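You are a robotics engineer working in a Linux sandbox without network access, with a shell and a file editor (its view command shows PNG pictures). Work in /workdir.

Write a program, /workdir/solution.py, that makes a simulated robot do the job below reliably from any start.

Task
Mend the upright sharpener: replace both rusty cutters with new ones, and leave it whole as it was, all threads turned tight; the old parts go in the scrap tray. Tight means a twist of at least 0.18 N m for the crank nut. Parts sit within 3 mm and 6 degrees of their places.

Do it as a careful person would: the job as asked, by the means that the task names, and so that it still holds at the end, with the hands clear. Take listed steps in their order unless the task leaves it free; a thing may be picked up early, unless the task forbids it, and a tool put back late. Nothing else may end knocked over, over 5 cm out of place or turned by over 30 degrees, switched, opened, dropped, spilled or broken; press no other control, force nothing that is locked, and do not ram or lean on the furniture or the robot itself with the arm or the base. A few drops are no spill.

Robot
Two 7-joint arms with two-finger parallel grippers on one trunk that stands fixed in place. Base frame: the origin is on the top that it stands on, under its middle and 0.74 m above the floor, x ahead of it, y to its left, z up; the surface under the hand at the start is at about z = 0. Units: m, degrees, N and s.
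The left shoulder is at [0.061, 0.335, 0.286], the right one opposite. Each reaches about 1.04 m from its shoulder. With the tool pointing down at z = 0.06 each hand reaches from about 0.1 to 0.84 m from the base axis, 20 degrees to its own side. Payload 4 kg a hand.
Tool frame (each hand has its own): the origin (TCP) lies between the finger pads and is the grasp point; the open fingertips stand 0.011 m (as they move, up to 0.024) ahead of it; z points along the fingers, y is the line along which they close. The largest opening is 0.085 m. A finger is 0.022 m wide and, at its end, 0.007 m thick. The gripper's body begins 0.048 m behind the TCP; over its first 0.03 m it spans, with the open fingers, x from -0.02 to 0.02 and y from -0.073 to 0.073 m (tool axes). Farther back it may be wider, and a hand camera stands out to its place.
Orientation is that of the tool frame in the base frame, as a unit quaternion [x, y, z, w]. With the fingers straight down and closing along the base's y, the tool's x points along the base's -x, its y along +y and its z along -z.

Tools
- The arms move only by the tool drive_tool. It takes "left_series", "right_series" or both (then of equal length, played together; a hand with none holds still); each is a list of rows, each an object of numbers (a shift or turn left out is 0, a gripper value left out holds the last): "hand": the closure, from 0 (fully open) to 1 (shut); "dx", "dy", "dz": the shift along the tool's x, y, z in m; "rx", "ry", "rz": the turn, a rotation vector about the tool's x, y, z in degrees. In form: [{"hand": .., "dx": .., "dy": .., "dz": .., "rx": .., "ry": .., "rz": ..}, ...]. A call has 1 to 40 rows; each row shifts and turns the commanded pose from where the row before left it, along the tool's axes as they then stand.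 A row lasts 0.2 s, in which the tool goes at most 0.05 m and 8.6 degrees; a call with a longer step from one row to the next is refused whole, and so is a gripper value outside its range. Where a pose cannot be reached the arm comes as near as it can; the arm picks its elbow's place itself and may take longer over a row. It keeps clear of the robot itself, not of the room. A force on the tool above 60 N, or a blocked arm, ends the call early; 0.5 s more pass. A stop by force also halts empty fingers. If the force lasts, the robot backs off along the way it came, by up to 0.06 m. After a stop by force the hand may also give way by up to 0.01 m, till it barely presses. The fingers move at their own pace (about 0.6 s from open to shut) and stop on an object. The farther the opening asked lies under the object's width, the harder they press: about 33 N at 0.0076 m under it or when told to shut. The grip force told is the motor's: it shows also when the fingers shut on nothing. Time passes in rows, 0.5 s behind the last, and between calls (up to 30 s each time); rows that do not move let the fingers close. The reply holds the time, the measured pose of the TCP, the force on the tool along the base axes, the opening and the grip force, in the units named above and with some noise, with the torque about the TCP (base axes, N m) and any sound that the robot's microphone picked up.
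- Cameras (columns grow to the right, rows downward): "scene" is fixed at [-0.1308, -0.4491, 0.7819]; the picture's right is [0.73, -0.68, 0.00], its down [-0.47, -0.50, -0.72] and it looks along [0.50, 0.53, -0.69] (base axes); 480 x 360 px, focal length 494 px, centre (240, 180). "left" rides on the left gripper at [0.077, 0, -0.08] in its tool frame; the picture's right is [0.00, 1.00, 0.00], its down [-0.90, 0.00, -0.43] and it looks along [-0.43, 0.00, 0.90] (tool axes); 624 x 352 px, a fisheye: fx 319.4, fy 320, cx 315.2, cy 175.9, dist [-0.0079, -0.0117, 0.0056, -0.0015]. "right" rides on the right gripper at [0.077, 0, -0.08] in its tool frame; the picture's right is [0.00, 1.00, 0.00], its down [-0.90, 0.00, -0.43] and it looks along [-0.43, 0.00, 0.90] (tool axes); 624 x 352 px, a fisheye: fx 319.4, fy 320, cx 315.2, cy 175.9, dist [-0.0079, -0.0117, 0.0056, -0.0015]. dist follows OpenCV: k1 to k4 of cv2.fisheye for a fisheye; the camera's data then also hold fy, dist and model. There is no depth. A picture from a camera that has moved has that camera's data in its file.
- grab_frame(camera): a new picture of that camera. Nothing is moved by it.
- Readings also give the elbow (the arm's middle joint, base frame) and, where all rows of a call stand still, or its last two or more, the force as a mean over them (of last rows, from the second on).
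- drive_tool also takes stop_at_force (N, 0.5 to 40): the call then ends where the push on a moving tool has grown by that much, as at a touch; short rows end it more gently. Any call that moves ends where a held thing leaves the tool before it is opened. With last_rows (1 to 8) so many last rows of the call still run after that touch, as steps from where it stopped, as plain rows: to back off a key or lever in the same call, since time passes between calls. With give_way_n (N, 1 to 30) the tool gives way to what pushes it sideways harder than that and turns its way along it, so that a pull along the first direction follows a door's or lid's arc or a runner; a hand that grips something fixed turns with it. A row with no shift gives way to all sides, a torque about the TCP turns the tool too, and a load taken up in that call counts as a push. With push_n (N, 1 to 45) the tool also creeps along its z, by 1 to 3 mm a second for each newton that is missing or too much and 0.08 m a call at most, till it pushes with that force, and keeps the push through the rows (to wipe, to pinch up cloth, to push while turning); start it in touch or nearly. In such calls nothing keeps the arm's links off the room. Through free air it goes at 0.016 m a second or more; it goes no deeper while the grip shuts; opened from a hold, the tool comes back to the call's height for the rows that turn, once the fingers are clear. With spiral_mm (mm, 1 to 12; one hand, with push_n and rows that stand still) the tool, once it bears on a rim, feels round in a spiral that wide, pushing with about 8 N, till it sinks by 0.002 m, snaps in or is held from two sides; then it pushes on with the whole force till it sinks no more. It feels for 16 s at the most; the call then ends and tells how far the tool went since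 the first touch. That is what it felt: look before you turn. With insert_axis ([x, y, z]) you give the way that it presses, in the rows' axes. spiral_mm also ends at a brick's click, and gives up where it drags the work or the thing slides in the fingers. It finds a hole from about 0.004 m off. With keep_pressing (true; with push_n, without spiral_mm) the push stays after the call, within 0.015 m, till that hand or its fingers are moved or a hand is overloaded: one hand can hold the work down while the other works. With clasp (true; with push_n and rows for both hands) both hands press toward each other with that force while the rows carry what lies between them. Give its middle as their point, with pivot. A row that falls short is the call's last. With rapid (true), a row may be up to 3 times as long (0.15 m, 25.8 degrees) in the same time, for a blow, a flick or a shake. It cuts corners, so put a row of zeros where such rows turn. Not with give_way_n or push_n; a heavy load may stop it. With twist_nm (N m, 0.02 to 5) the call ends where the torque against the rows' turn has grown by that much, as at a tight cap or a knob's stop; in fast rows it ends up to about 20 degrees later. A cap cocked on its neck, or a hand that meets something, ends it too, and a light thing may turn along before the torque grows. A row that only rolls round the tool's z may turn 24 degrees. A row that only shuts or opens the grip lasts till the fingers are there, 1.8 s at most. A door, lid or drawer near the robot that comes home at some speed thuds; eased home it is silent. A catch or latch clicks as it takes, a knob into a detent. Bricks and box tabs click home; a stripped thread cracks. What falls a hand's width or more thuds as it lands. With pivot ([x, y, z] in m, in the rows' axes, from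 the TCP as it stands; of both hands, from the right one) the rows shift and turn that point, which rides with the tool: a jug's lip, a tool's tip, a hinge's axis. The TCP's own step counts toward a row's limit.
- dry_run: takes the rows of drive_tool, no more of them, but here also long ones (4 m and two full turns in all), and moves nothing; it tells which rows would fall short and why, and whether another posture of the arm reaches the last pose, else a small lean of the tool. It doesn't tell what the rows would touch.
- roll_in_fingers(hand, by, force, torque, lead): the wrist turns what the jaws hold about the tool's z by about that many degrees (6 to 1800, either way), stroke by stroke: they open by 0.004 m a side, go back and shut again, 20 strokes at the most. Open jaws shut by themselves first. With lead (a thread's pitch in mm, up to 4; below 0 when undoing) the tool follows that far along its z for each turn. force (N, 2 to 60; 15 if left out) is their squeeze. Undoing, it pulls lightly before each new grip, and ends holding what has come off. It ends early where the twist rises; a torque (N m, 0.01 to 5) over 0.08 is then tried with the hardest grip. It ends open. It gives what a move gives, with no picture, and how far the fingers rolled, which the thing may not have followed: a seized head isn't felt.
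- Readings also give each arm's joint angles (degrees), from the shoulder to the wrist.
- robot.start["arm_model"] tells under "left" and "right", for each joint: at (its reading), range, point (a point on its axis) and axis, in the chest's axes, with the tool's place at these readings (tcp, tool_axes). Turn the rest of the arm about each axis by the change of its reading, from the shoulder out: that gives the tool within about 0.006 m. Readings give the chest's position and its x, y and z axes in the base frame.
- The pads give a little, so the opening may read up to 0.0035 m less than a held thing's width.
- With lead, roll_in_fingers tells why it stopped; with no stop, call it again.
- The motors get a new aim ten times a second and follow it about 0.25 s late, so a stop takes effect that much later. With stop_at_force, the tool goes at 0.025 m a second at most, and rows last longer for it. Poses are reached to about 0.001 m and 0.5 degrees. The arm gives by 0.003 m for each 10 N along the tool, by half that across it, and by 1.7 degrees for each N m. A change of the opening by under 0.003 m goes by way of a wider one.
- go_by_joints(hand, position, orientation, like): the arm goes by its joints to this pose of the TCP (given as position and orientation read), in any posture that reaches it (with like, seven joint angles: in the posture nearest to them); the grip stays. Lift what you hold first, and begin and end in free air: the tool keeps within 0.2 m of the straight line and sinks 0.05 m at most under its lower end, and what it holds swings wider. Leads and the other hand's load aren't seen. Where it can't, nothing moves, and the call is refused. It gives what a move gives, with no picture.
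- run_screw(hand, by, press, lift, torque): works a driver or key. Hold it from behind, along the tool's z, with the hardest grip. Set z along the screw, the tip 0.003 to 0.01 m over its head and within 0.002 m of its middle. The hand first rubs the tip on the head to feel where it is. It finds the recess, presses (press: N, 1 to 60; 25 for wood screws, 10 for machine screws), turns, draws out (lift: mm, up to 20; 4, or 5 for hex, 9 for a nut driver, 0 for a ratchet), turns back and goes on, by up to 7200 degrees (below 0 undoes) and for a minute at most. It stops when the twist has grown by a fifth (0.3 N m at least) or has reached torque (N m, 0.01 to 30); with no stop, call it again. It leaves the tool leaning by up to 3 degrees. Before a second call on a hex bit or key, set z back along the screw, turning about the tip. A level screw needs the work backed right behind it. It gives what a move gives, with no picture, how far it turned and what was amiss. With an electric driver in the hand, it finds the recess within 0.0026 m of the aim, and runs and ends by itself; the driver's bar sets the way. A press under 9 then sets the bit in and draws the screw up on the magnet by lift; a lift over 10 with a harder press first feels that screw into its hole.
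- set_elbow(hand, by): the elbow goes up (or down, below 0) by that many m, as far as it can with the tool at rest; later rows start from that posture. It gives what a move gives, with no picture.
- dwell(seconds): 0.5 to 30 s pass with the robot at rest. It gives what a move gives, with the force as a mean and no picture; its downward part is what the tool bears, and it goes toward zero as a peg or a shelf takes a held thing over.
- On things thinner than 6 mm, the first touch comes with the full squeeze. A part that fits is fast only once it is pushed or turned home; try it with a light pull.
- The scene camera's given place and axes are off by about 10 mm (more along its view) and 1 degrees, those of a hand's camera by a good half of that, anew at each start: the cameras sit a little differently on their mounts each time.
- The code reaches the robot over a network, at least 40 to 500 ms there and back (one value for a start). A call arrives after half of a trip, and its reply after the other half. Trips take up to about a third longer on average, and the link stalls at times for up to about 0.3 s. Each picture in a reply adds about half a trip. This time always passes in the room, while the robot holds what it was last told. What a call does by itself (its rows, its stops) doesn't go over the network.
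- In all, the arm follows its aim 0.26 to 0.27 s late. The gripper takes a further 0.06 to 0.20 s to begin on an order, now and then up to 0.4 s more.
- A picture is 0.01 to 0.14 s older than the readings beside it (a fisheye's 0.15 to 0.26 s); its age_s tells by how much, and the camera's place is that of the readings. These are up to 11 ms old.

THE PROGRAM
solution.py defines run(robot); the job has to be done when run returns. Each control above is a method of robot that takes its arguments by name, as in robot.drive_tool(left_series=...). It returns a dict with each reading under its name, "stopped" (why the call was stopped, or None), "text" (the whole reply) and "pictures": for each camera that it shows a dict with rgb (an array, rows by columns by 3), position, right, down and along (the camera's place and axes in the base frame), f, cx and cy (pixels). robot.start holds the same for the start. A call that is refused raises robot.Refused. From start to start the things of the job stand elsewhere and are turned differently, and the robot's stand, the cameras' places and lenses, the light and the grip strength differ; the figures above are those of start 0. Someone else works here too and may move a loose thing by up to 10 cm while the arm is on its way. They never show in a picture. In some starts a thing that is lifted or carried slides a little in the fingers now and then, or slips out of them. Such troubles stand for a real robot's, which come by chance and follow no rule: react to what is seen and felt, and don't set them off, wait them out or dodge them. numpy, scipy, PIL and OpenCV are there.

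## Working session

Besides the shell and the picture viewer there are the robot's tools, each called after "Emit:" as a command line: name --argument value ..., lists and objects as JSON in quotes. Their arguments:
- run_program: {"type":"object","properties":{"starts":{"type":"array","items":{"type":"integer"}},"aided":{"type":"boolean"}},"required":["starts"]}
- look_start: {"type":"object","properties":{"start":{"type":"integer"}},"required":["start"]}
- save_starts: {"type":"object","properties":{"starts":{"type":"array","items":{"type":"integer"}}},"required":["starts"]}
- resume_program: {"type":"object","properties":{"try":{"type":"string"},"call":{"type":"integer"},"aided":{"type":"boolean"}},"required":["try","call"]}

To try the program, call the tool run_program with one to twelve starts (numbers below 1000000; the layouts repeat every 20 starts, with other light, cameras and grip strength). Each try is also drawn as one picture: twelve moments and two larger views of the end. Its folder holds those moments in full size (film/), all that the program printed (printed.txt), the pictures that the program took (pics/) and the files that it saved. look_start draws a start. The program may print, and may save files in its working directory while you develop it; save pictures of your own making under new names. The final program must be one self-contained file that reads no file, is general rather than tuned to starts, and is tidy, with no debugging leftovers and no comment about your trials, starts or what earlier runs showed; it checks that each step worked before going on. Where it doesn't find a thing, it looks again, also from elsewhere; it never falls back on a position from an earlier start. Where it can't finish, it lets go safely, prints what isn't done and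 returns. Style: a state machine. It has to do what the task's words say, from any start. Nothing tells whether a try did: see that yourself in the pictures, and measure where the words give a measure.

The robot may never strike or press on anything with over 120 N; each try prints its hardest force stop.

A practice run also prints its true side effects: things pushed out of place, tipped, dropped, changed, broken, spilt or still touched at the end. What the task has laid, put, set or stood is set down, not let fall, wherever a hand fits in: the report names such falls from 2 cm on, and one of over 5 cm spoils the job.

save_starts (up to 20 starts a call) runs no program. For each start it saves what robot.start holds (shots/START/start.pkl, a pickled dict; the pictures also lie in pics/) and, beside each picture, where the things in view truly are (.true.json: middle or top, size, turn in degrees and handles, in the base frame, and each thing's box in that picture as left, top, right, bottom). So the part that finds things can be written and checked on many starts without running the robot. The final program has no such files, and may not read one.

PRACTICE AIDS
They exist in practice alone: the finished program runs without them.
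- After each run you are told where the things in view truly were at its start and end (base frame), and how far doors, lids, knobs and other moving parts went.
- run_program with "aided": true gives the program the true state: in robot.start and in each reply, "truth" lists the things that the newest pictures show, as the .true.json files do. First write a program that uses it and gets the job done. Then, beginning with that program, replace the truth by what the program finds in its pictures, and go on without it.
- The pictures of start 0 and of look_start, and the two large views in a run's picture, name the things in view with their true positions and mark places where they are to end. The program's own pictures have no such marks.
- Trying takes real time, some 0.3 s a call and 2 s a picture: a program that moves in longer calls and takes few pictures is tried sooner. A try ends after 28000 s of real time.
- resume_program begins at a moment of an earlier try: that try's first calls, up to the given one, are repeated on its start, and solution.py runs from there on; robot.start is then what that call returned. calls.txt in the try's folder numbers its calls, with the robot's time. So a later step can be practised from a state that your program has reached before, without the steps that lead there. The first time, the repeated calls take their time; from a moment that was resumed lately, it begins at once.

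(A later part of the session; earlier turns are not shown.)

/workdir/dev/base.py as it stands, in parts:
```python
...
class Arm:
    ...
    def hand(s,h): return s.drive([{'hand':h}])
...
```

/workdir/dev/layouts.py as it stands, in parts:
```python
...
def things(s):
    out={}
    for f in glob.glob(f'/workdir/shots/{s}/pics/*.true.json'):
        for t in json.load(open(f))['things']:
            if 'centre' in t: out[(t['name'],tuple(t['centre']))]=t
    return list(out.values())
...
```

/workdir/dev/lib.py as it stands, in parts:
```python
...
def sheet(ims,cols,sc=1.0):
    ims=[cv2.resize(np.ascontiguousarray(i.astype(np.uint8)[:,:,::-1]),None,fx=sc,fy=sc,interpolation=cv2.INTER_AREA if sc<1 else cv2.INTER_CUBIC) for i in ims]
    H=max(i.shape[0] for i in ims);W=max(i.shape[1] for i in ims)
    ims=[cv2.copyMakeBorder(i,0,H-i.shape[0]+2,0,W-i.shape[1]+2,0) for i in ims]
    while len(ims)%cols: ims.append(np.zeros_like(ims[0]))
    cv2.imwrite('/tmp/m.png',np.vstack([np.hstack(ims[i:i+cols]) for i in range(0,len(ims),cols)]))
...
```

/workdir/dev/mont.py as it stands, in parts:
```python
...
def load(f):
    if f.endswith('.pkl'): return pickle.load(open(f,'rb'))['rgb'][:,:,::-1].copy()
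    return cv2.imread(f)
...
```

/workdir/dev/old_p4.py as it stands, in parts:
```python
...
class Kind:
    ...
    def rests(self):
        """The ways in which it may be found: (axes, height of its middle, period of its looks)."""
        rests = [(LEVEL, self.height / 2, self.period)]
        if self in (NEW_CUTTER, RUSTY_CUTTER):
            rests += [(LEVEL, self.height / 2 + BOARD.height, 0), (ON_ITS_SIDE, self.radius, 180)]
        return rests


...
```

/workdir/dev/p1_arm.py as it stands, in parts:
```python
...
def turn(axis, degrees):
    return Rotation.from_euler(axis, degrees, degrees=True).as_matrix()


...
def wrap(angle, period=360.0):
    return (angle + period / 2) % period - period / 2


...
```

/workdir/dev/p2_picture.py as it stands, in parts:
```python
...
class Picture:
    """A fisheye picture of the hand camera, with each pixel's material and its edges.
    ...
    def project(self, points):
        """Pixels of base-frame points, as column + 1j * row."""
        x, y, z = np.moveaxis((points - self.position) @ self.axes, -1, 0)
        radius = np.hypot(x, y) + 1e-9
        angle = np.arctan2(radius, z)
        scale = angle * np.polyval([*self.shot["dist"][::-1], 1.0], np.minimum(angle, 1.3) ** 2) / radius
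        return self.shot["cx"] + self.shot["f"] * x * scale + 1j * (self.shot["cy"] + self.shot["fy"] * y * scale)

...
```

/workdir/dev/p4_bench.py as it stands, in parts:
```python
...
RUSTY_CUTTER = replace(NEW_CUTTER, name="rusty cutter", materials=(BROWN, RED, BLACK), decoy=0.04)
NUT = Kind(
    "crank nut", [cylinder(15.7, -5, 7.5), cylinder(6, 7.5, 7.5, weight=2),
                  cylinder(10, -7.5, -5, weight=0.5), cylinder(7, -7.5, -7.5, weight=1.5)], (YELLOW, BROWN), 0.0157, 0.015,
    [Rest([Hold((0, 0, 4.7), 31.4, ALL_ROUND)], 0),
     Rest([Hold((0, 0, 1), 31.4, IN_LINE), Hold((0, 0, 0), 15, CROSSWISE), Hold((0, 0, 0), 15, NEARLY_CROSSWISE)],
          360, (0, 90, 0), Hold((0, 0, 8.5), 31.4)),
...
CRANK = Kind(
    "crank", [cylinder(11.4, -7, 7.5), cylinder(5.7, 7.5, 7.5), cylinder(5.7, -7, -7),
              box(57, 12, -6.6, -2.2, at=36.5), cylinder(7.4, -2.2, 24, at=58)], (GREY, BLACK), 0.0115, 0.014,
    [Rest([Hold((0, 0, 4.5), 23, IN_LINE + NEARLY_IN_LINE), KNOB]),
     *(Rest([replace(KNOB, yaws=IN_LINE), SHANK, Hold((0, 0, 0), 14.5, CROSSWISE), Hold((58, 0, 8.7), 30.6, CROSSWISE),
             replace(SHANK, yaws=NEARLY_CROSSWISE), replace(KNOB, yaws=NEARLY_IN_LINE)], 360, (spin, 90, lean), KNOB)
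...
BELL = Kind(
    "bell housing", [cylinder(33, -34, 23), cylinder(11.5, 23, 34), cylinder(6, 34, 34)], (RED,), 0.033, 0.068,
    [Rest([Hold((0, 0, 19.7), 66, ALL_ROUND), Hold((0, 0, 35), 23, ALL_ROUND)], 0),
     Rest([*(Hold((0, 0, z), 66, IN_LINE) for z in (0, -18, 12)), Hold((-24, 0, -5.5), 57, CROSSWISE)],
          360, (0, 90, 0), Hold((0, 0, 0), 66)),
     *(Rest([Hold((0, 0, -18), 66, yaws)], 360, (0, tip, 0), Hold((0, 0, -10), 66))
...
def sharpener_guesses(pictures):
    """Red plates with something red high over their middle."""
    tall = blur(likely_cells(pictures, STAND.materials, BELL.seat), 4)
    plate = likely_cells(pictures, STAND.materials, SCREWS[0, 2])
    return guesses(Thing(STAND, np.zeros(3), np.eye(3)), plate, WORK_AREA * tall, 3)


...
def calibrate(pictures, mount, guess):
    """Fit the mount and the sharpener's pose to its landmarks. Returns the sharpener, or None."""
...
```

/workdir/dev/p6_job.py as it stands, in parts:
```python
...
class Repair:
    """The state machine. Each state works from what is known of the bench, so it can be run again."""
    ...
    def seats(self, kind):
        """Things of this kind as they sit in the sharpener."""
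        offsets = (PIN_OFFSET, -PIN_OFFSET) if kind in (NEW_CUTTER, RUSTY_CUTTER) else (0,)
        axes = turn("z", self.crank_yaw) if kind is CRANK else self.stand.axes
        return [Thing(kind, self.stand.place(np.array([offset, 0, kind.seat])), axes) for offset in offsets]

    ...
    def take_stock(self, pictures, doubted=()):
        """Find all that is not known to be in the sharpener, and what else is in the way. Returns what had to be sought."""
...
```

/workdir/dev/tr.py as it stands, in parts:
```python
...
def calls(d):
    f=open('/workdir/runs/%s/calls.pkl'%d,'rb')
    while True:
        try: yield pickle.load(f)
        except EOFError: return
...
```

```bash
cd /workdir/dev; cat lib.py; cat mont.py; ls ../runs/034_start229/film; python3 - <<'E'
import json,glob,numpy as np
d='../runs/034_start229'
T={int(l.split()[0]):l.split()[1:] for l in open(d+'/calls.txt')}
for f in sorted(glob.glob(d+'/pics/*_right.json'),key=lambda f:int(f.split('/')[-1].split('_')[0])):
    n=int(f.split('/')[-1].split('_')[0]); j=json.load(open(f))
    if 300<n<620: print(n,j['position'],j['along'])
print([ (k,v[0]) for k,v in T.items() if v[2]=='go_by_joints'])
print([ (k,v[0]) for k,v in T.items() if v[2]=='grab_frame'][35:90])
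E
```

```text
import glob,os,sys,pickle,time
exec(''.join(open('/workdir/dev/'+f).read()+'\n' for f in ['p0_head.py','p1_arm.py','p2_picture.py','p3_shapes.py','p4_bench.py','p5_hand.py','p6_job.py'] if os.path.exists('/workdir/dev/'+f)))
np.set_printoptions(precision=4,suppress=True,linewidth=200)
SETS=sorted(glob.glob('/workdir/runs/014_start*')+glob.glob('/workdir/runs/015_start*'),key=lambda d:int(d.split('start')[1]))
def load(f,mount=None):
    v=pickle.load(open(f,'rb')); p=Picture(v,v['width'],np.zeros(6) if mount is None else mount); p.name=os.path.basename(f)[2:-4]; return p
def loadset(d,pat,mount): return [load(f,mount) for f in sorted(glob.glob(f'{d}/v_{pat}.pkl'))]
def truths(d,name):
    return list({tuple(t['centre']):t for t in pickle.load(open(d+'/truth.pkl','rb')) if t['name']==name and 'centre' in t}.values())
PAL=np.array([[0,0,90],[120,160,120],[255,255,255],[0,0,0],[255,0,0],[150,80,20],[255,255,0],[255,0,255]],np.uint8)
def sheet(ims,cols,sc=1.0):
    ims=[cv2.resize(np.ascontiguousarray(i.astype(np.uint8)[:,:,::-1]),None,fx=sc,fy=sc,interpolation=cv2.INTER_AREA if sc<1 else cv2.INTER_CUBIC) for i in ims]
    H=max(i.shape[0] for i in ims);W=max(i.shape[1] for i in ims)
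    ims=[cv2.copyMakeBorder(i,0,H-i.shape[0]+2,0,W-i.shape[1]+2,0) for i in ims]
    while len(ims)%cols: ims.append(np.zeros_like(ims[0]))
    cv2.imwrite('/tmp/m.png',np.vstack([np.hstack(ims[i:i+cols]) for i in range(0,len(ims),cols)]))
def overlay(p,shape,origin,axes,sc=3,half=None):
    pts,_=outline(shape,axes.T@(p.position-origin),500); px=p.project(origin+pts@axes.T)
    c=px.mean(); half=half or int(max(np.abs(px-c).max()+12,30))
    M=np.array([[sc,0,-sc*(c.real-half)],[0,sc,-sc*(c.imag-half)]])
    im=cv2.warpAffine(np.clip(255*(p.rgb/255)**0.75,0,255).astype(np.uint8),M,(int(2*half*sc),)*2,flags=cv2.INTER_CUBIC)
    for q in px[::2]:
        u=M@[q.real,q.imag,1]; cv2.circle(im,(int(round(u[0])),int(round(u[1]))),0,(0,255,255),-1)
    return im
def plot(x,y,c=None,size=(420,380),label=''):
    x,y=np.asarray(x,float),np.asarray(y,float); W,H=size; im=np.full((H,W,3),255,np.uint8)
    c=np.zeros(len(x)) if c is None else np.asarray(c,float); col=cv2.applyColorMap((255*(c-c.min())/(np.ptp(c)+1e-9)).astype(np.uint8)[:,None],cv2.COLORMAP_JET)[:,0,::-1]
    u=lambda v:45+(W-55)*(v-x.min())/(np.ptp(x)+1e-9); w=lambda v:H-22-(H-45)*(v-y.min())/(np.ptp(y)+1e-9)
    for t in np.linspace(0,1,6):
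        a,b=x.min()+t*np.ptp(x),y.min()+t*np.ptp(y)
        cv2.line(im,(int(u(a)),20),(int(u(a)),H-20),(225,)*3); cv2.line(im,(45,int(w(b))),(W-8,int(w(b))),(225,)*3)
        cv2.putText(im,'%.3g'%a,(int(u(a))-18,H-6),0,.38,(0,0,0)); cv2.putText(im,'%.3g'%b,(1,int(w(b))+4),0,.38,(0,0,0))
    for a,b,k in zip(x,y,col): cv2.circle(im,(int(u(a)),int(w(b))),1,tuple(map(int,k)),-1)
    cv2.putText(im,label+' c %.3g..%.3g'%(c.min(),c.max()),(48,13),0,.42,(0,0,0)); return im
import sys,pickle,cv2,numpy as np,glob,os
def load(f):
    if f.endswith('.pkl'): return pickle.load(open(f,'rb'))['rgb'][:,:,::-1].copy()
    return cv2.imread(f)
if __name__=='__main__':
    cols=int(sys.argv[1]); sc=float(sys.argv[2]); fs=sys.argv[3:]
    crop=None
    if ',' in fs[0]: crop=[int(x) for x in fs[0].split(',')]; fs=fs[1:]
    ims=[]
    for f in fs:
        im=load(f)
        if crop: im=im[crop[1]:crop[3],crop[0]:crop[2]]
        im=cv2.resize(im,None,fx=sc,fy=sc,interpolation=cv2.INTER_CUBIC)
        cv2.putText(im,os.path.basename(f)[:-4],(4,16),0,0.5,(0,255,0),1); ims.append(im)
    H=max(i.shape[0] for i in ims);W=max(i.shape[1] for i in ims)
    ims=[cv2.copyMakeBorder(i,0,H-i.shape[0],0,W-i.shape[1],0) for i in ims]
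    while len(ims)%cols: ims.append(np.zeros_like(ims[0]))
    cv2.imwrite('/tmp/m.png',np.vstack([np.hstack(ims[i:i+cols]) for i in range(0,len(ims),cols)]))
00_0s.png
01_62s.png
02_149s.png
03_241s.png
04_403s.png
05_626s.png
06_949s.png
07_1233s.png
08_1547s.png
09_1909s.png
10_2362s.png
11_2829s.png
302 [0.2799, -0.0692, 0.2701] [0.1143, -0.1435, -0.983]
305 [0.2397, 0.234, 0.2396] [0.0023, -0.4311, -0.9023]
308 [0.2397, 0.2346, 0.1798] [0.0022, -0.4312, -0.9022]
324 [0.3472, 0.2104, 0.2409] [0.0094, -0.4335, -0.9011]
327 [0.3485, 0.2108, 0.1447] [0.0092, -0.4336, -0.9011]
340 [0.3486, -0.3016, 0.3583] [0.278, -0.328, -0.9028]
343 [0.4733, -0.2662, 0.3589] [-0.4183, -0.0802, -0.9047]
346 [0.4352, -0.0604, 0.3385] [-0.4257, 0.0044, -0.9049]
349 [0.413, 0.1809, 0.3384] [-0.4281, -0.0009, -0.9037]
352 [0.3069, 0.2594, 0.3404] [-0.3243, -0.2756, -0.9049]
356 [0.2039, 0.1403, 0.3465] [0.1854, -0.0006, -0.9827]
359 [0.2437, -0.04, 0.346] [0.1838, -0.0326, -0.9824]
362 [0.2953, -0.2222, 0.3417] [0.0509, -0.0803, -0.9955]
365 [0.2068, -0.044, 0.2542] [0.4086, -0.145, -0.9011]
368 [0.2922, 0.005, 0.2547] [-0.0686, -0.4243, -0.9029]
371 [0.3557, -0.0691, 0.2538] [-0.4297, -0.005, -0.903]
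374 [0.2938, -0.1461, 0.2531] [-0.0762, 0.4265, -0.9013]
378 [0.2801, -0.0705, 0.2694] [0.1152, -0.1416, -0.9832]
381 [0.2747, 0.1479, 0.252] [0.4228, -0.0883, -0.9019]
384 [0.3527, 0.2101, 0.2528] [-0.0113, -0.436, -0.8998]
387 [0.4266, 0.1439, 0.2533] [-0.4264, -0.064, -0.9023]
390 [0.3754, 0.0606, 0.2531] [-0.139, 0.4064, -0.903]
394 [0.3515, 0.1322, 0.2683] [0.1221, -0.138, -0.9829]
405 [0.3732, -0.3512, 0.359] [0.2793, -0.3321, -0.901]
408 [0.4992, -0.3166, 0.3587] [-0.4294, -0.0769, -0.8999]
411 [0.4585, -0.1107, 0.3386] [-0.4294, -0.0022, -0.9031]
414 [0.4386, 0.1311, 0.3387] [-0.4293, -0.0019, -0.9031]
417 [0.3296, 0.2093, 0.3392] [-0.3275, -0.2804, -0.9023]
420 [0.2293, 0.09, 0.346] [0.1798, -0.0009, -0.9837]
423 [0.2675, -0.0913, 0.3473] [0.1792, -0.0334, -0.9833]
426 [0.322, -0.2702, 0.3407] [0.048, -0.0855, -0.9952]
429 [0.2064, -0.0452, 0.2544] [0.4101, -0.1448, -0.9004]
433 [0.2921, 0.0056, 0.2539] [-0.0706, -0.4269, -0.9015]
436 [0.3563, -0.0691, 0.2549] [-0.43, -0.0048, -0.9028]
439 [0.2936, -0.146, 0.2543] [-0.0787, 0.4226, -0.9028]
442 [0.2791, -0.0719, 0.2689] [0.1182, -0.1388, -0.9832]
445 [0.2758, 0.1499, 0.2535] [0.4194, -0.0899, -0.9034]
449 [0.3527, 0.2098, 0.2541] [-0.0102, -0.4313, -0.9022]
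452 [0.4267, 0.1449, 0.2543] [-0.4248, -0.065, -0.903]
455 [0.3756, 0.0606, 0.2533] [-0.1384, 0.4096, -0.9017]
458 [0.3513, 0.1327, 0.2695] [0.1201, -0.1388, -0.9831]
463 [0.2809, -0.4204, 0.2191] [-0.7338, 0.0518, -0.6775]
466 [0.1917, -0.5149, 0.2185] [-0.0812, 0.7327, -0.6756]
472 [0.2732, 0.1474, 0.2493] [0.0011, -0.4333, -0.9013]
475 [0.2745, 0.1468, 0.1494] [0.0012, -0.4309, -0.9024]
486 [0.4563, 0.2095, 0.1437] [0.007, -0.4274, -0.904]
492 [0.3741, -0.3509, 0.359] [0.2769, -0.3304, -0.9023]
496 [0.4987, -0.3163, 0.3596] [-0.4243, -0.0786, -0.9021]
499 [0.4609, -0.1095, 0.3382] [-0.4239, -0.0002, -0.9057]
502 [0.4377, 0.1297, 0.3395] [-0.429, 0.0015, -0.9033]
505 [0.3303, 0.2094, 0.3392] [-0.3282, -0.2784, -0.9026]
508 [0.2296, 0.0907, 0.3468] [0.1818, -0.0021, -0.9833]
511 [0.2704, -0.0906, 0.3452] [0.1775, -0.0343, -0.9835]
514 [0.3202, -0.271, 0.3408] [0.0515, -0.0831, -0.9952]
517 [0.2061, -0.0449, 0.2542] [0.4092, -0.1447, -0.9009]
520 [0.2926, 0.0051, 0.254] [-0.0715, -0.4262, -0.9018]
523 [0.3567, -0.0698, 0.2542] [-0.429, -0.0048, -0.9032]
526 [0.2945, -0.1463, 0.2547] [-0.0811, 0.4207, -0.9035]
529 [0.2804, -0.0712, 0.2684] [0.1165, -0.1372, -0.9837]
533 [0.2755, 0.1502, 0.2528] [0.4226, -0.0892, -0.902]
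536 [0.3532, 0.2097, 0.2531] [-0.0107, -0.4287, -0.9034]
539 [0.4276, 0.1443, 0.2539] [-0.4229, -0.0619, -0.904]
542 [0.3755, 0.0596, 0.2543] [-0.136, 0.4117, -0.9011]
545 [0.3507, 0.1331, 0.2692] [0.1188, -0.1392, -0.9831]
550 [0.2797, -0.4234, 0.2181] [-0.7334, 0.0469, -0.6781]
553 [0.1905, -0.5151, 0.2191] [-0.0749, 0.7321, -0.6771]
562 [0.3891, -0.297, 0.3587] [0.2784, -0.3297, -0.9022]
565 [0.5134, -0.2628, 0.3594] [-0.4207, -0.0753, -0.9041]
568 [0.4733, -0.0558, 0.3382] [-0.4313, -0.0006, -0.9023]
571 [0.457, 0.1845, 0.3366] [-0.4312, -0.0003, -0.9023]
574 [0.3485, 0.2638, 0.3396] [-0.331, -0.2764, -0.9023]
577 [0.2446, 0.1441, 0.347] [0.1852, -0.0006, -0.9827]
580 [0.2866, -0.0378, 0.3457] [0.1796, -0.0307, -0.9833]
583 [0.3351, -0.2196, 0.3412] [0.0516, -0.0843, -0.9951]
586 [0.2085, -0.0438, 0.2538] [0.408, -0.1453, -0.9014]
589 [0.2929, 0.0054, 0.254] [-0.0735, -0.4254, -0.902]
592 [0.3564, -0.0701, 0.2543] [-0.4267, -0.0024, -0.9043]
595 [0.2943, -0.1461, 0.2536] [-0.0775, 0.4231, -0.9028]
598 [0.2809, -0.0705, 0.2688] [0.1172, -0.1395, -0.9832]
602 [0.2753, 0.1465, 0.2527] [0.4244, -0.0901, -0.901]
605 [0.3523, 0.2093, 0.2534] [-0.0121, -0.4308, -0.9023]
608 [0.4278, 0.143, 0.2533] [-0.4281, -0.0627, -0.9015]
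611 [0.3749, 0.06, 0.2533] [-0.1368, 0.4071, -0.9031]
614 [0.351, 0.1315, 0.2696] [0.1201, -0.1362, -0.9834]
[(1, '4.3'), (3, '18.3'), (295, '710.3'), (351, '824.0'), (353, '826.7'), (356, '857.1'), (412, '972.7'), (420, '994.5'), (440, '1068.2'), (496, '1186.1'), (504, '1208.0'), (507, '1235.2'), (563, '1348.3'), (566, '1369.1'), (622, '1492.1'), (639, '1524.0'), (641, '1526.8'), (661, '1590.0'), (717, '1694.0'), (719, '1696.7'), (727, '1718.0'), (736, '1754.3'), (796, '1866.0'), (837, '1948.7'), (839, '1951.5'), (842, '1972.0'), (883, '2055.7'), (891, '2077.1'), (912, '2141.3'), (953, '2221.0'), (961, '2242.5'), (981, '2309.5'), (1022, '2391.0'), (1024, '2393.9'), (1027, '2415.3'), (1068, '2505.9'), (1070, '2508.7'), (1091, '2580.7'), (1132, '2661.3'), (1134, '2663.9'), (1137, '2678.8'), (1191, '2788.8'), (1193, '2791.5'), (1201, '2813.1')]
[(250, '622.9'), (253, '627.3'), (256, '631.9'), (259, '636.5'), (262, '644.4'), (265, '650.4'), (268, '654.9'), (283, '687.0'), (286, '693.0'), (298, '713.7'), (301, '719.3'), (304, '723.2'), (307, '727.4'), (310, '730.8'), (313, '736.9'), (316, '740.8'), (319, '746.1'), (322, '749.9'), (325, '754.3'), (328, '758.8'), (331, '763.3'), (334, '771.2'), (337, '797.1'), (340, '801.6'), (343, '806.2'), (346, '810.7'), (349, '818.5'), (359, '861.0'), (362, '866.5'), (365, '870.3'), (368, '874.2'), (371, '877.7'), (374, '883.9'), (377, '887.8'), (380, '893.0'), (383, '898.2'), (386, '902.8'), (389, '907.4'), (392, '912.0'), (395, '920.0'), (398, '946.0'), (401, '950.6'), (404, '955.1'), (407, '959.7'), (410, '967.5'), (415, '979.6'), (418, '984.3'), (423, '1024.1'), (426, '1030.4'), (437, '1056.2'), (443, '1072.3'), (446, '1077.9'), (449, '1081.5'), (452, '1085.5'), (455, '1089.1')]
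```

```bash
cd /workdir/dev; P=../runs/034_start229/pics; python3 mont.py 3 2.0 200,40,420,260 $P/{327,381,384,387,390,394,475,533,545}_right.png; python3 - <<'E'
import cv2,numpy as np
im=cv2.imread('/tmp/m.png'); cv2.imwrite('/tmp/m.png',(255*(im/255)**0.7).astype(np.uint8))
E
```

```text
(no output)
```

View /tmp/m.png

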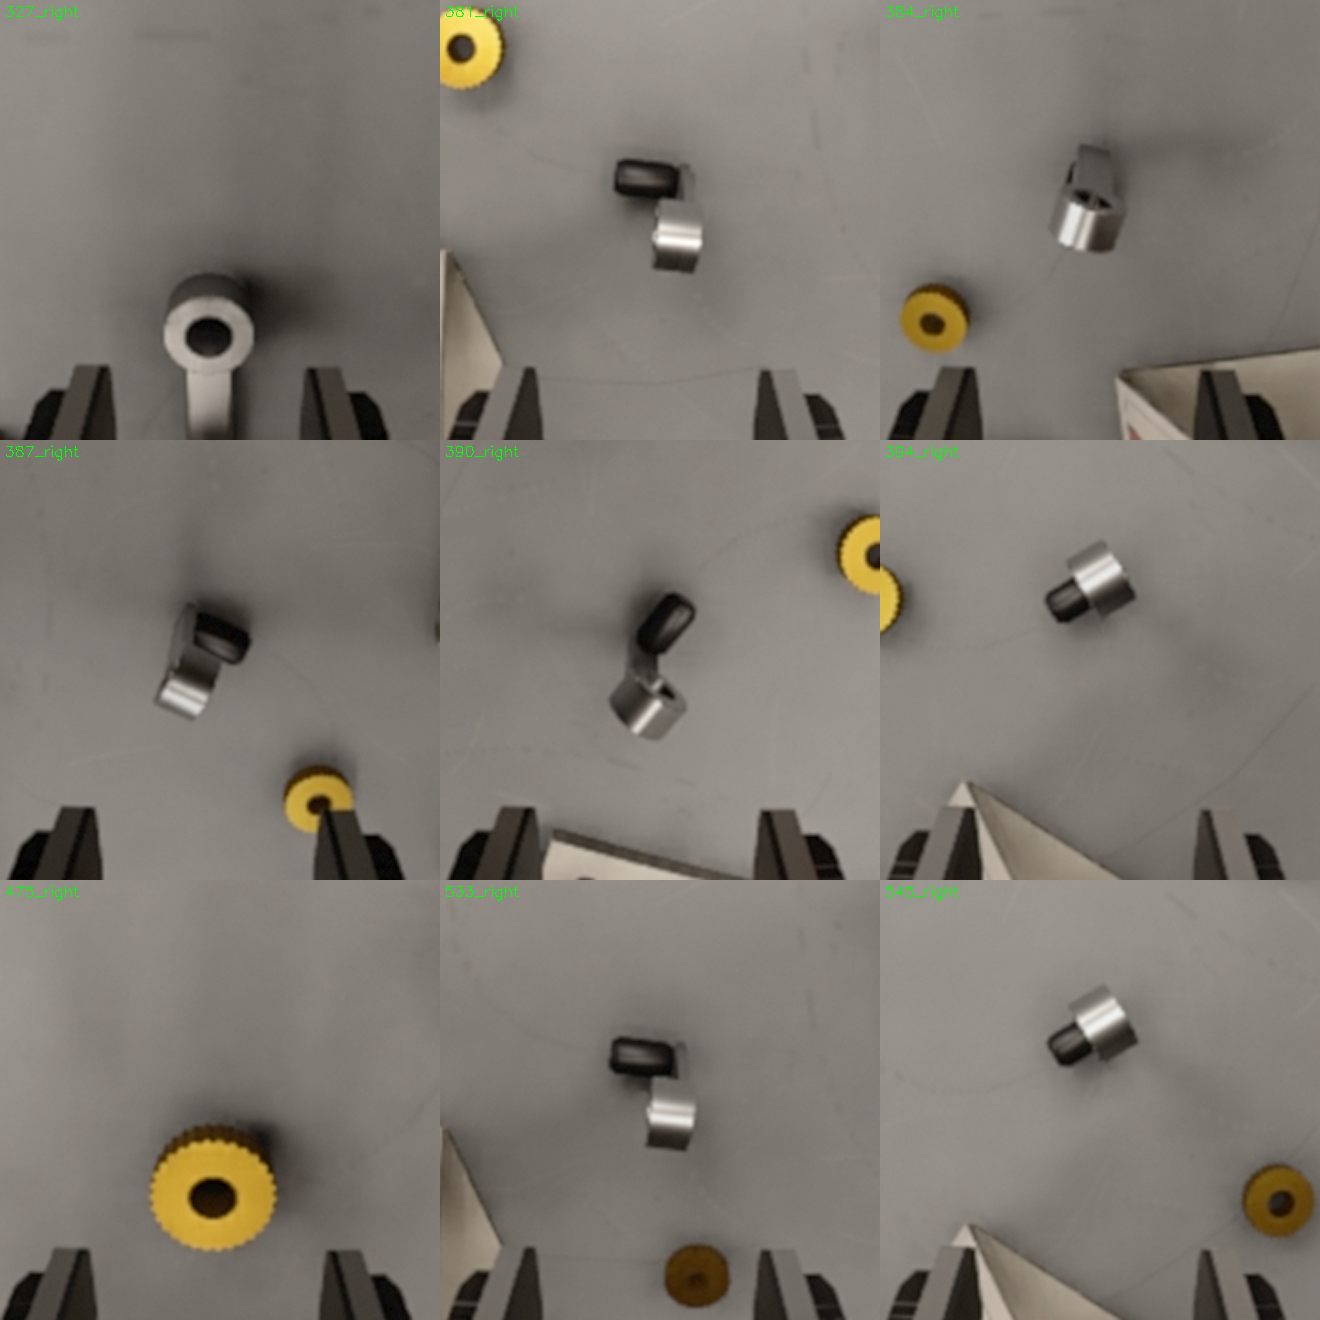

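```bash
cd /workdir/dev; cat > png.py <<'E'
exec(open('/workdir/dev/tl.py').read())
import json
def numbers(d): return sorted(int(os.path.basename(f).split('_')[0]) for f in glob.glob(d+'/pics/*_right.json'))[1:]
def png(d,n,mount,opening=None):
    j=json.load(open(f'{d}/pics/{n:03d}_right.json')); j={k:np.array(v) if k in('position','right','down','along') else v for k,v in j.items()}
    j['rgb']=cv2.imread(f'{d}/pics/{n:03d}_right.png')[:,:,::-1].copy()
    if opening is None: opening=0 if j['position'][2]>0.32 else 0.046
    p=Picture(j,opening,mount); p.name=str(n); return p
def span(d,a,b,mount): return [png(d,n,mount) for n in numbers(d) if a<=n<=b]
def begin(d):
    R=Repair(Rb); P=[png(d,n,R.hand.mount) for n in numbers(d)[:13]]
    guess=next(sharpener_guesses(P[:8])); stand=calibrate(P,R.hand.mount,guess); stand.axes=turn("z", wrap(stand.yaw + 90, 180) - 90)
    R.stand,R.crank_yaw=stand,-90
    R.hand.things[:]=[seat for kind in (RUSTY_CUTTER, BELL, CRANK, NUT) for seat in R.seats(kind)]
    R.take_stock(P); return R
def show(things):
    for t in things: print('   %-13s %s y%.0f r%d %.2f'%(t.kind.name,t.middle,t.yaw,t.kind.rests.index(t.rest),t.score))
E
python3 - <<'E'
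import json,glob,numpy as np
d='../runs/034_start229'
for f in sorted(glob.glob(d+'/pics/*_right.json'),key=lambda f:int(f.split('/')[-1].split('_')[0])):
    n=int(f.split('/')[-1].split('_')[0]); j=json.load(open(f)); p=j['position']
    if n>614 and p[2]<0.33 and np.hypot(p[0]-.28,p[1]+.07)>0.085: print(n,p,j['along'])
    if abs(p[0]-0.356)<0.004 and abs(p[1]+0.069)<0.004: print('---- stand view',n)
E
F=../runs/034_start229/film; python3 mont.py 3 0.7 $F/0[06789]*.png $F/1*.png
```

```text
---- stand view 45
---- stand view 164
---- stand view 296
---- stand view 371
---- stand view 436
---- stand view 523
---- stand view 592
---- stand view 653
662 [0.3862, 0.1605, 0.2533] [0.4026, -0.1528, -0.9025]
666 [0.4724, 0.2089, 0.2539] [-0.0738, -0.4232, -0.903]
669 [0.5354, 0.1333, 0.2535] [-0.4301, 0.0039, -0.9027]
672 [0.4725, 0.0589, 0.2541] [-0.0735, 0.4235, -0.9029]
675 [0.4587, 0.134, 0.2687] [0.1169, -0.144, -0.9826]
680 [0.2765, 0.15, 0.2534] [0.4238, -0.091, -0.9011]
683 [0.3547, 0.2084, 0.254] [-0.0139, -0.4299, -0.9028]
686 [0.4292, 0.1429, 0.2536] [-0.4251, -0.0618, -0.903]
689 [0.3754, 0.0591, 0.2542] [-0.1288, 0.4101, -0.9029]
692 [0.3519, 0.1324, 0.2681] [0.121, -0.1396, -0.9828]
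700 [0.4552, 0.2097, 0.249] [0.0034, -0.4325, -0.9016]
703 [0.4565, 0.2109, 0.1437] [0.0034, -0.4323, -0.9018]
714 [0.1458, 0.0509, 0.1441] [0.1156, -0.4137, -0.903]
---- stand view 751
760 [0.2719, 0.1571, 0.2524] [0.4207, -0.0877, -0.903]
763 [0.3514, 0.2182, 0.2533] [-0.0106, -0.431, -0.9023]
766 [0.4257, 0.1529, 0.2541] [-0.4258, -0.0704, -0.9021]
769 [0.3745, 0.0679, 0.2541] [-0.1362, 0.4063, -0.9035]
772 [0.3487, 0.1405, 0.2691] [0.1196, -0.1408, -0.9827]
779 [0.2728, -0.4185, 0.221] [-0.7348, 0.0636, -0.6753]
782 [0.1805, -0.513, 0.2181] [-0.0668, 0.7359, -0.6738]
788 [0.3566, 0.1611, 0.2759] [-0.0162, -0.0564, -0.9983]
791 [0.3566, 0.1614, 0.1725] [-0.0161, -0.0564, -0.9983]
---- stand view 827
837 [0.4237, 0.1171, 0.2492] [-0.4093, 0.1268, -0.9035]
840 [0.4226, 0.1101, 0.2019] [-0.3955, 0.1638, -0.9037]
852 [0.3511, -0.5477, 0.2014] [-0.2172, 0.3691, -0.9037]
---- stand view 889
---- stand view 936
947 [0.2695, -0.4279, 0.2207] [-0.7297, 0.0814, -0.6789]
950 [0.1745, -0.5153, 0.2187] [-0.0456, 0.7355, -0.676]
955 [0.1439, 0.0511, 0.2486] [0.1152, -0.4196, -0.9004]
958 [0.1437, 0.05, 0.1446] [0.1151, -0.4192, -0.9006]
971 [0.4418, -0.4168, 0.1424] [-0.1058, -0.4152, -0.9036]
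---- stand view 1007
1018 [0.2697, -0.4255, 0.2202] [-0.731, 0.0803, -0.6776]
1021 [0.1742, -0.5145, 0.2199] [-0.0414, 0.737, -0.6747]
1027 [0.3475, -0.5461, 0.2467] [-0.2013, 0.3812, -0.9023]
1030 [0.3477, -0.5459, 0.1993] [-0.2012, 0.3812, -0.9023]
1041 [0.4973, -0.5948, 0.2001] [0.3048, 0.3042, -0.9026]
---- stand view 1077
---- stand view 1124
1138 [0.5002, -0.4892, 0.2489] [-0.434, 0.0015, -0.9009]
1141 [0.4996, -0.487, 0.1448] [-0.4291, -0.0039, -0.9032]
1153 [0.4148, 0.13, 0.1461] [-0.3717, 0.2107, -0.9041]
---- stand view 1189
---- stand view 1236
1246 [0.5545, -0.4929, 0.2552] [-0.045, -0.4309, -0.9013]
1249 [0.6235, -0.5652, 0.2553] [-0.4291, -0.0309, -0.9027]
1252 [0.5649, -0.6457, 0.2555] [-0.0986, 0.4175, -0.9033]
1256 [0.4769, -0.6021, 0.2552] [0.393, 0.1737, -0.903]
1263 [0.2824, -0.4219, 0.2201] [-0.7365, 0.049, -0.6746]
1266 [0.1925, -0.5169, 0.2195] [-0.0862, 0.7341, -0.6735]
```

View /tmp/m.png

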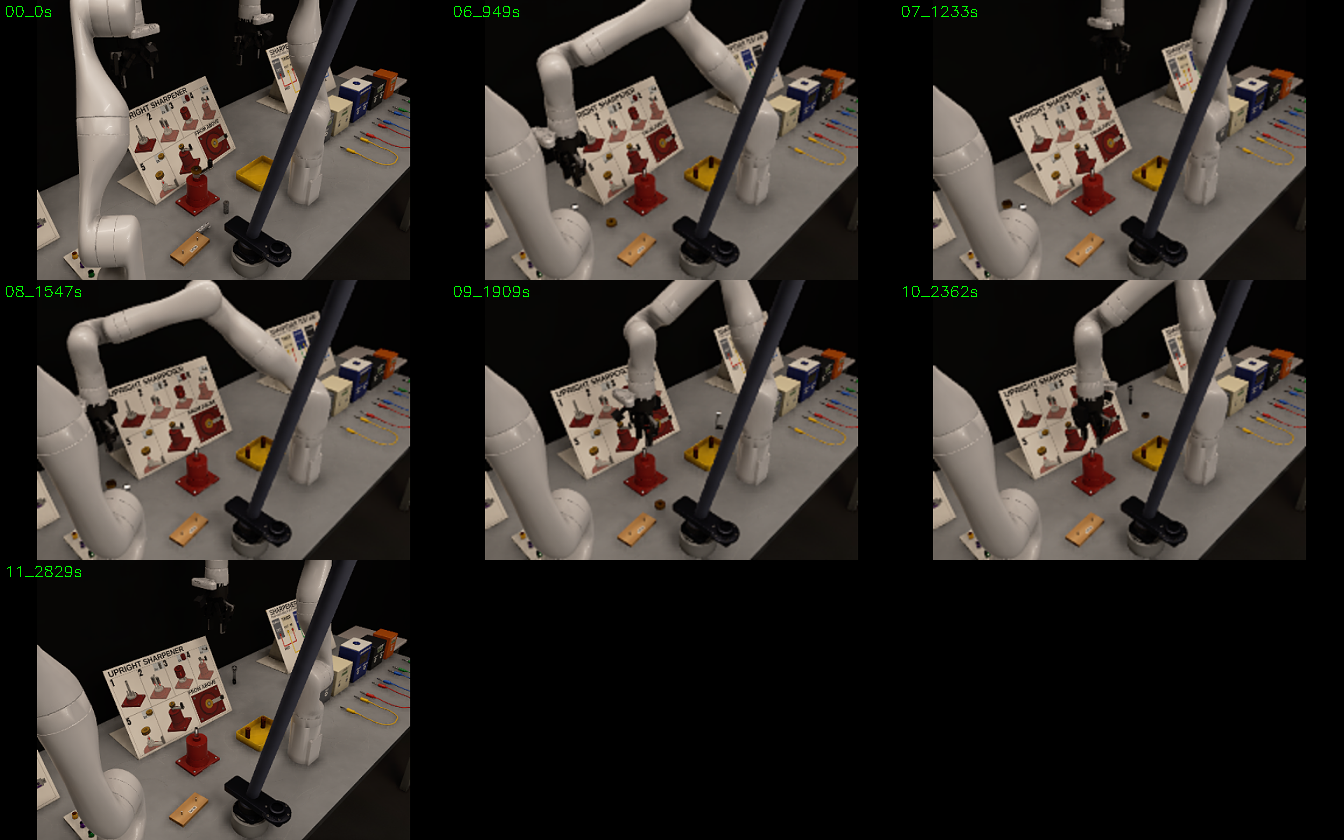

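```bash
cd /workdir/dev; python3 - <<'E'
exec(open('png.py').read())
d='../runs/034_start229'
ims=[]
for n in numbers(d):
    j=json.load(open(f'{d}/pics/{n:03d}_right.json')); p=j['position']
    if n>1030: print(n,p,end='; ')
    if n>900 and abs(p[0]-0.207)<0.005 and abs(p[1]+0.044)<0.005 or n in (1138,1153,1246,1249):
        q=png(d,n,np.zeros(6)); im=(255*(q.rgb/255)**0.7).astype(np.uint8); cv2.putText(im,str(n),(4,24),0,.9,(0,255,0),2); ims.append(im)
sheet(ims,3,0.65)
E
sed -n '995,1202p' ../runs/034_start229/calls.txt | awk '{printf "%s:%s%s ", $1,$2,substr($4,1,2)}'
```

```text
1041 [0.4973, -0.5948, 0.2001]; 1047 [0.4003, -0.3105, 0.3597]; 1050 [0.5237, -0.2773, 0.3594]; 1053 [0.4845, -0.0693, 0.3387]; 1056 [0.4667, 0.1697, 0.3403]; 1059 [0.357, 0.2486, 0.339]; 1062 [0.2537, 0.129, 0.3463]; 1065 [0.2922, -0.0519, 0.3472]; 1068 [0.3447, -0.2296, 0.3409]; 1071 [0.2087, -0.0454, 0.2542]; 1074 [0.2925, 0.0046, 0.2552]; 1077 [0.3568, -0.0702, 0.2548]; 1081 [0.2933, -0.1466, 0.255]; 1084 [0.2803, -0.0704, 0.2697]; 1094 [0.3428, -0.31, 0.3606]; 1097 [0.4675, -0.2754, 0.3585]; 1100 [0.4299, -0.07, 0.3388]; 1103 [0.4098, 0.1707, 0.341]; 1106 [0.302, 0.251, 0.3406]; 1109 [0.2001, 0.1314, 0.3476]; 1112 [0.2391, -0.0476, 0.3451]; 1115 [0.2898, -0.228, 0.3428]; 1118 [0.2069, -0.0441, 0.2543]; 1121 [0.2924, 0.0058, 0.2548]; 1124 [0.3572, -0.0697, 0.2536]; 1127 [0.2943, -0.1456, 0.2547]; 1130 [0.2808, -0.071, 0.2699]; 1138 [0.5002, -0.4892, 0.2489]; 1141 [0.4996, -0.487, 0.1448]; 1153 [0.4148, 0.13, 0.1461]; 1159 [0.343, -0.3097, 0.3588]; 1162 [0.4681, -0.2748, 0.3591]; 1165 [0.4289, -0.0683, 0.3351]; 1168 [0.409, 0.1715, 0.3381]; 1171 [0.301, 0.2505, 0.3401]; 1174 [0.198, 0.1301, 0.3463]; 1177 [0.2383, -0.0495, 0.3463]; 1180 [0.2898, -0.2294, 0.3417]; 1183 [0.2063, -0.0459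, 0.2547]; 1186 [0.2915, 0.004, 0.2544]; 1189 [0.3571, -0.07, 0.2541]; 1192 [0.2938, -0.148, 0.2537]; 1196 [0.2793, -0.0718, 0.2693]; 1206 [0.3837, -0.3482, 0.359]; 1209 [0.5079, -0.3133, 0.3594]; 1212 [0.4705, -0.1085, 0.34]; 1215 [0.4502, 0.1341, 0.3411]; 1218 [0.3416, 0.2124, 0.3397]; 1221 [0.2381, 0.0924, 0.3462]; 1224 [0.2786, -0.0901, 0.3456]; 1227 [0.3299, -0.268, 0.3416]; 1230 [0.2071, -0.0445, 0.2547]; 1233 [0.2922, 0.0044, 0.2535]; 1236 [0.3577, -0.0703, 0.254]; 1239 [0.2927, -0.146, 0.2548]; 1242 [0.2793, -0.0707, 0.2696]; 1246 [0.5545, -0.4929, 0.2552]; 1249 [0.6235, -0.5652, 0.2553]; 1252 [0.5649, -0.6457, 0.2555]; 1256 [0.4769, -0.6021, 0.2552]; 1263 [0.2824, -0.4219, 0.2201]; 1266 [0.1925, -0.5169, 0.2195]; 995:2329.6dr 996:2329.8gr 997:2334.8dr 998:2335.7dr 999:2335.9gr 1000:2338.8dr 1001:2339.7dr 1002:2339.9gr 1003:2344.0dr 1004:2344.9dr 1005:2345.1gr 1006:2348.1dr 1007:2349.0dr 1008:2349.2gr 1009:2352.7dr 1010:2353.6dr 1011:2353.8gr 1012:2357.3dr 1013:2358.2dr 1014:2358.4gr 1015:2361.8dr 1016:2362.8dr 1017:2363.0gr 1018:2369.7dr 1019:2370.7dr 1020:2370.9gr 1021:2388.7dr 1022:2391.0go 1023:2392.8dr 1024:2393.9go 1025:2412.8dr 1026:2414.2dr 1027:2415.3go 1028:2417.5dr 1029:2418.4dr 1030:2418.7gr 1031:2423.1dr 1032:2424.0dr 1033:2424.2gr 1034:2427.7dr 1035:2429.3dr 1036:2429.5gr 1037:2432.4dr 1038:2433.3dr 1039:2433.5gr 1040:2435.9dr 1041:2436.9dr 1042:2437.1gr 1043:2442.1dr 1044:2443.0dr 1045:2443.2gr 1046:2446.1dr 1047:2447.0dr 1048:2447.2gr 1049:2451.3dr 1050:2452.2dr 1051:2452.4gr 1052:2455.5dr 1053:2456.4dr 1054:2456.6gr 1055:2460.1dr 1056:2461.0dr 1057:2461.2gr 1058:2464.6dr 1059:2465.5dr 1060:2465.7gr 1061:2469.2dr 1062:2470.1dr 1063:2470.3gr 1064:2477.2dr 1065:2478.1dr 1066:2478.3gr 1067:2502.8dr 1068:2505.9go 1069:2507.6dr 1070:2508.7go 1071:2525.7dr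 1072:2526.7dr 1073:2526.9gr 1074:2532.0dr 1075:2532.9dr 1076:2533.1gr 1077:2534.3dr 1078:2536.6dr 1079:2538.4dr 1080:2539.9dr 1081:2544.7dr 1082:2549.2dr 1083:2555.6dr 1084:2558.0dr 1085:2559.1dr 1086:2561.4dr 1087:2562.4dr 1088:2562.6gr 1089:2568.0dr 1090:2570.7dr 1091:2580.7go 1092:2583.0dr 1093:2583.9dr 1094:2584.1gr 1095:2588.6dr 1096:2589.5dr 1097:2589.7gr 1098:2592.5dr 1099:2593.5dr 1100:2593.7gr 1101:2596.5dr 1102:2597.4dr 1103:2597.6gr 1104:2600.1dr 1105:2601.0dr 1106:2601.2gr 1107:2606.4dr 1108:2607.4dr 1109:2607.6gr 1110:2610.4dr 1111:2611.3dr 1112:2611.5gr 1113:2615.6dr 1114:2616.7dr 1115:2616.9gr 1116:2620.0dr 1117:2620.9dr 1118:2621.1gr 1119:2624.5dr 1120:2625.4dr 1121:2625.7gr 1122:2629.1dr 1123:2630.0dr 1124:2630.2gr 1125:2633.6dr 1126:2634.5dr 1127:2634.7gr 1128:2641.6dr 1129:2642.5dr 1130:2642.7gr 1131:2658.1dr 1132:2661.3go 1133:2662.8dr 1134:2663.9go 1135:2676.3dr 1136:2677.7dr 1137:2678.8go 1138:2681.6dr 1139:2682.6dr 1140:2682.8gr 1141:2687.2dr 1142:2688.1dr 1143:2688.3gr 1144:2691.0dr 1145:2691.9dr 1146:2692.1gr 1147:2694.9dr 1148:2695.8dr 1149:2696.0gr 1150:2698.4dr 1151:2699.4dr 1152:2699.6gr 1153:2704.6dr 1154:2705.5dr 1155:2705.7gr 1156:2708.5dr 1157:2709.4dr 1158:2709.6gr 1159:2713.7dr 1160:2714.6dr 1161:2714.8gr 1162:2719.1dr 1163:2720.1dr 1164:2720.3gr 1165:2723.7dr 1166:2724.6dr 1167:2724.8gr 1168:2728.2dr 1169:2729.1dr 1170:2729.3gr 1171:2732.8dr 1172:2733.7dr 1173:2733.9gr 1174:2740.7dr 1175:2741.7dr 1176:2741.9gr 1177:2756.2dr 1178:2759.9dr 1179:2760.8dr 1180:2761.0gr 1181:2764.5dr 1182:2765.4dr 1183:2765.7gr 1184:2769.1dr 1185:2770.1dr 1186:2770.3gr 1187:2773.7dr 1188:2774.6dr 1189:2774.8gr 1190:2777.4dr 1191:2788.8go 1192:2790.4dr 1193:2791.5go 1194:2797.2dr 1195:2798.2dr 1196:2798.4gr 1197:2801.8dr 1198:2802.8dr 1199:2803.0gr 1200:2806.8dr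 1201:2813.1go 1202:2829.1dr 
```

View /tmp/m.png

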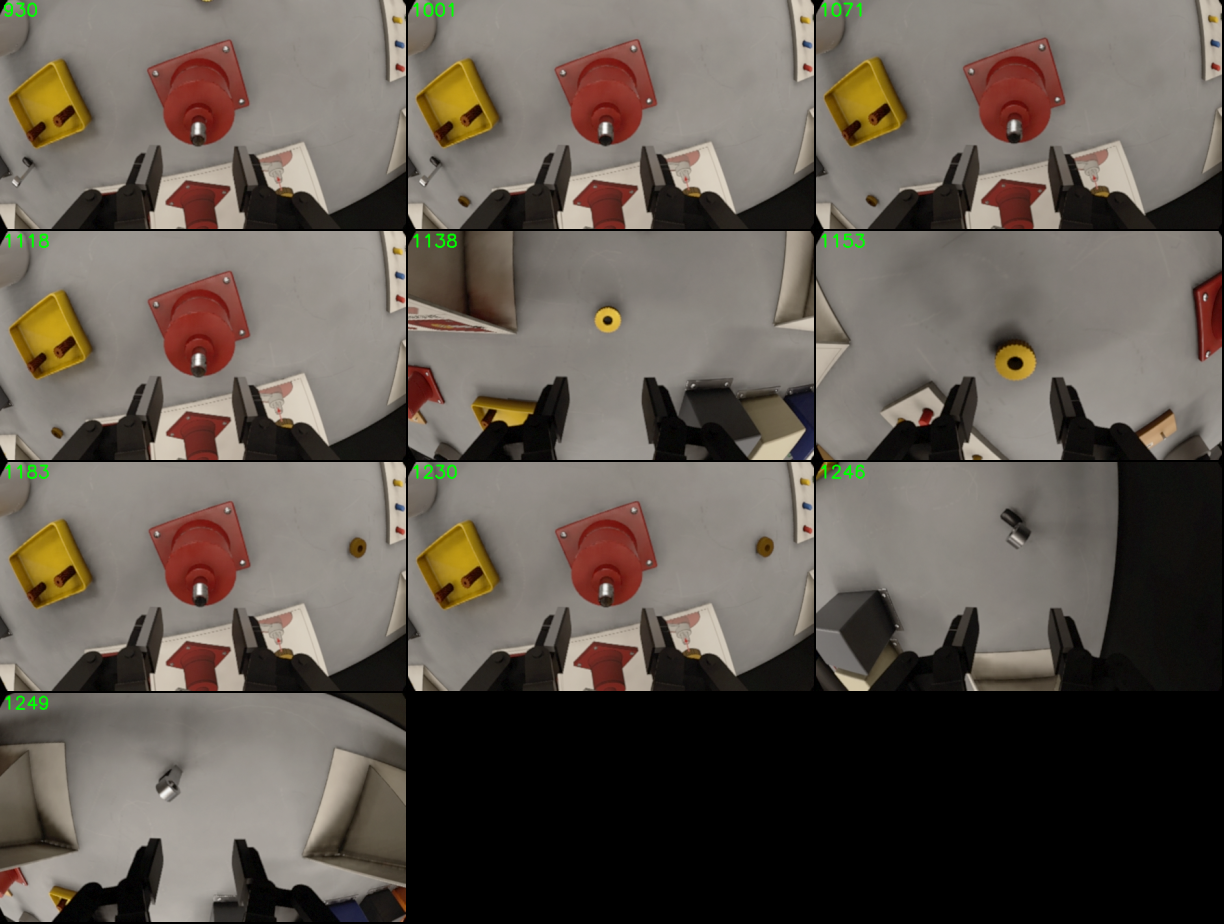

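```bash
cd /workdir/dev; python3 - <<'E'
exec(open('png.py').read())
for f in glob.glob('/workdir/shots/9/**/*scene.true.json',recursive=True):
    T=json.load(open(f)); T=T if isinstance(T,list) else T.get('things',T)
    print([t for t in T if t['name']=='leaflet'])
d='../runs/034_start229'
R=begin(d); show(R.hand.things); m=R.hand.mount
pickle.dump((m,R.hand.clutter),open('/tmp/m229.pkl','wb'))
ims=[]
for n in (1206,1227,1242,1246,1249,1252,1256,1263,1266):
    q=png(d,n,m); im=(255*(q.rgb/255)**0.7).astype(np.uint8); cv2.putText(im,str(n),(4,24),0,.9,(0,255,0),2)
    for (c,y,col) in (((0.475,-0.164),-84,(0,255,0)),((0.505,-0.156),-93,(255,0,0))):
        t=np.linspace(-1,1,40); L,W=0.2,0.085
        pts=np.vstack([np.c_[t*L,t*0+s*W,t*0] for s in(1,-1)]+[np.c_[t*0+s*L,t*W,t*0] for s in(1,-1)])@turn('z',y).T+[*c,0]
        for p in q.project(pts): cv2.circle(im,(int(p.real),int(p.imag)),1,col,-1)
    ims.append(im)
sheet(ims,3,0.72)
E
```

```text
[{'name': 'leaflet', 'centre': [0.475, -0.164, 0.133], 'size': [0.42, 0.193, 0.265], 'yaw': -84.0, 'tilt': 0, 'foot_top_z': [0.0, 0.265], 'box': [128, 61, 288, 229]}]
   sharpener     [ 0.2798 -0.0704  0.    ] y-90 r0 1.00
   rusty cutter  [ 0.2797 -0.0879  0.061 ] y-90 r0 1.00
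   rusty cutter  [ 0.2798 -0.0529  0.061 ] y-90 r0 1.00
   bell housing  [ 0.2798 -0.0704  0.068 ] y-90 r0 1.00
   crank         [ 0.2798 -0.0704  0.109 ] y-90 r0 1.00
   crank nut     [ 0.2798 -0.0704  0.1235] y-90 r0 1.00
   scrap tray    [ 0.2207 -0.3166  0.014 ] y90 r0 0.74
   cutter board  [0.1467 0.0794 0.006 ] y97 r0 0.42
   new cutter    [ 0.1797 -0.0975  0.021 ] y0 r0 0.61
   new cutter    [0.1739 0.0027 0.0083] y90 r1 0.45
```

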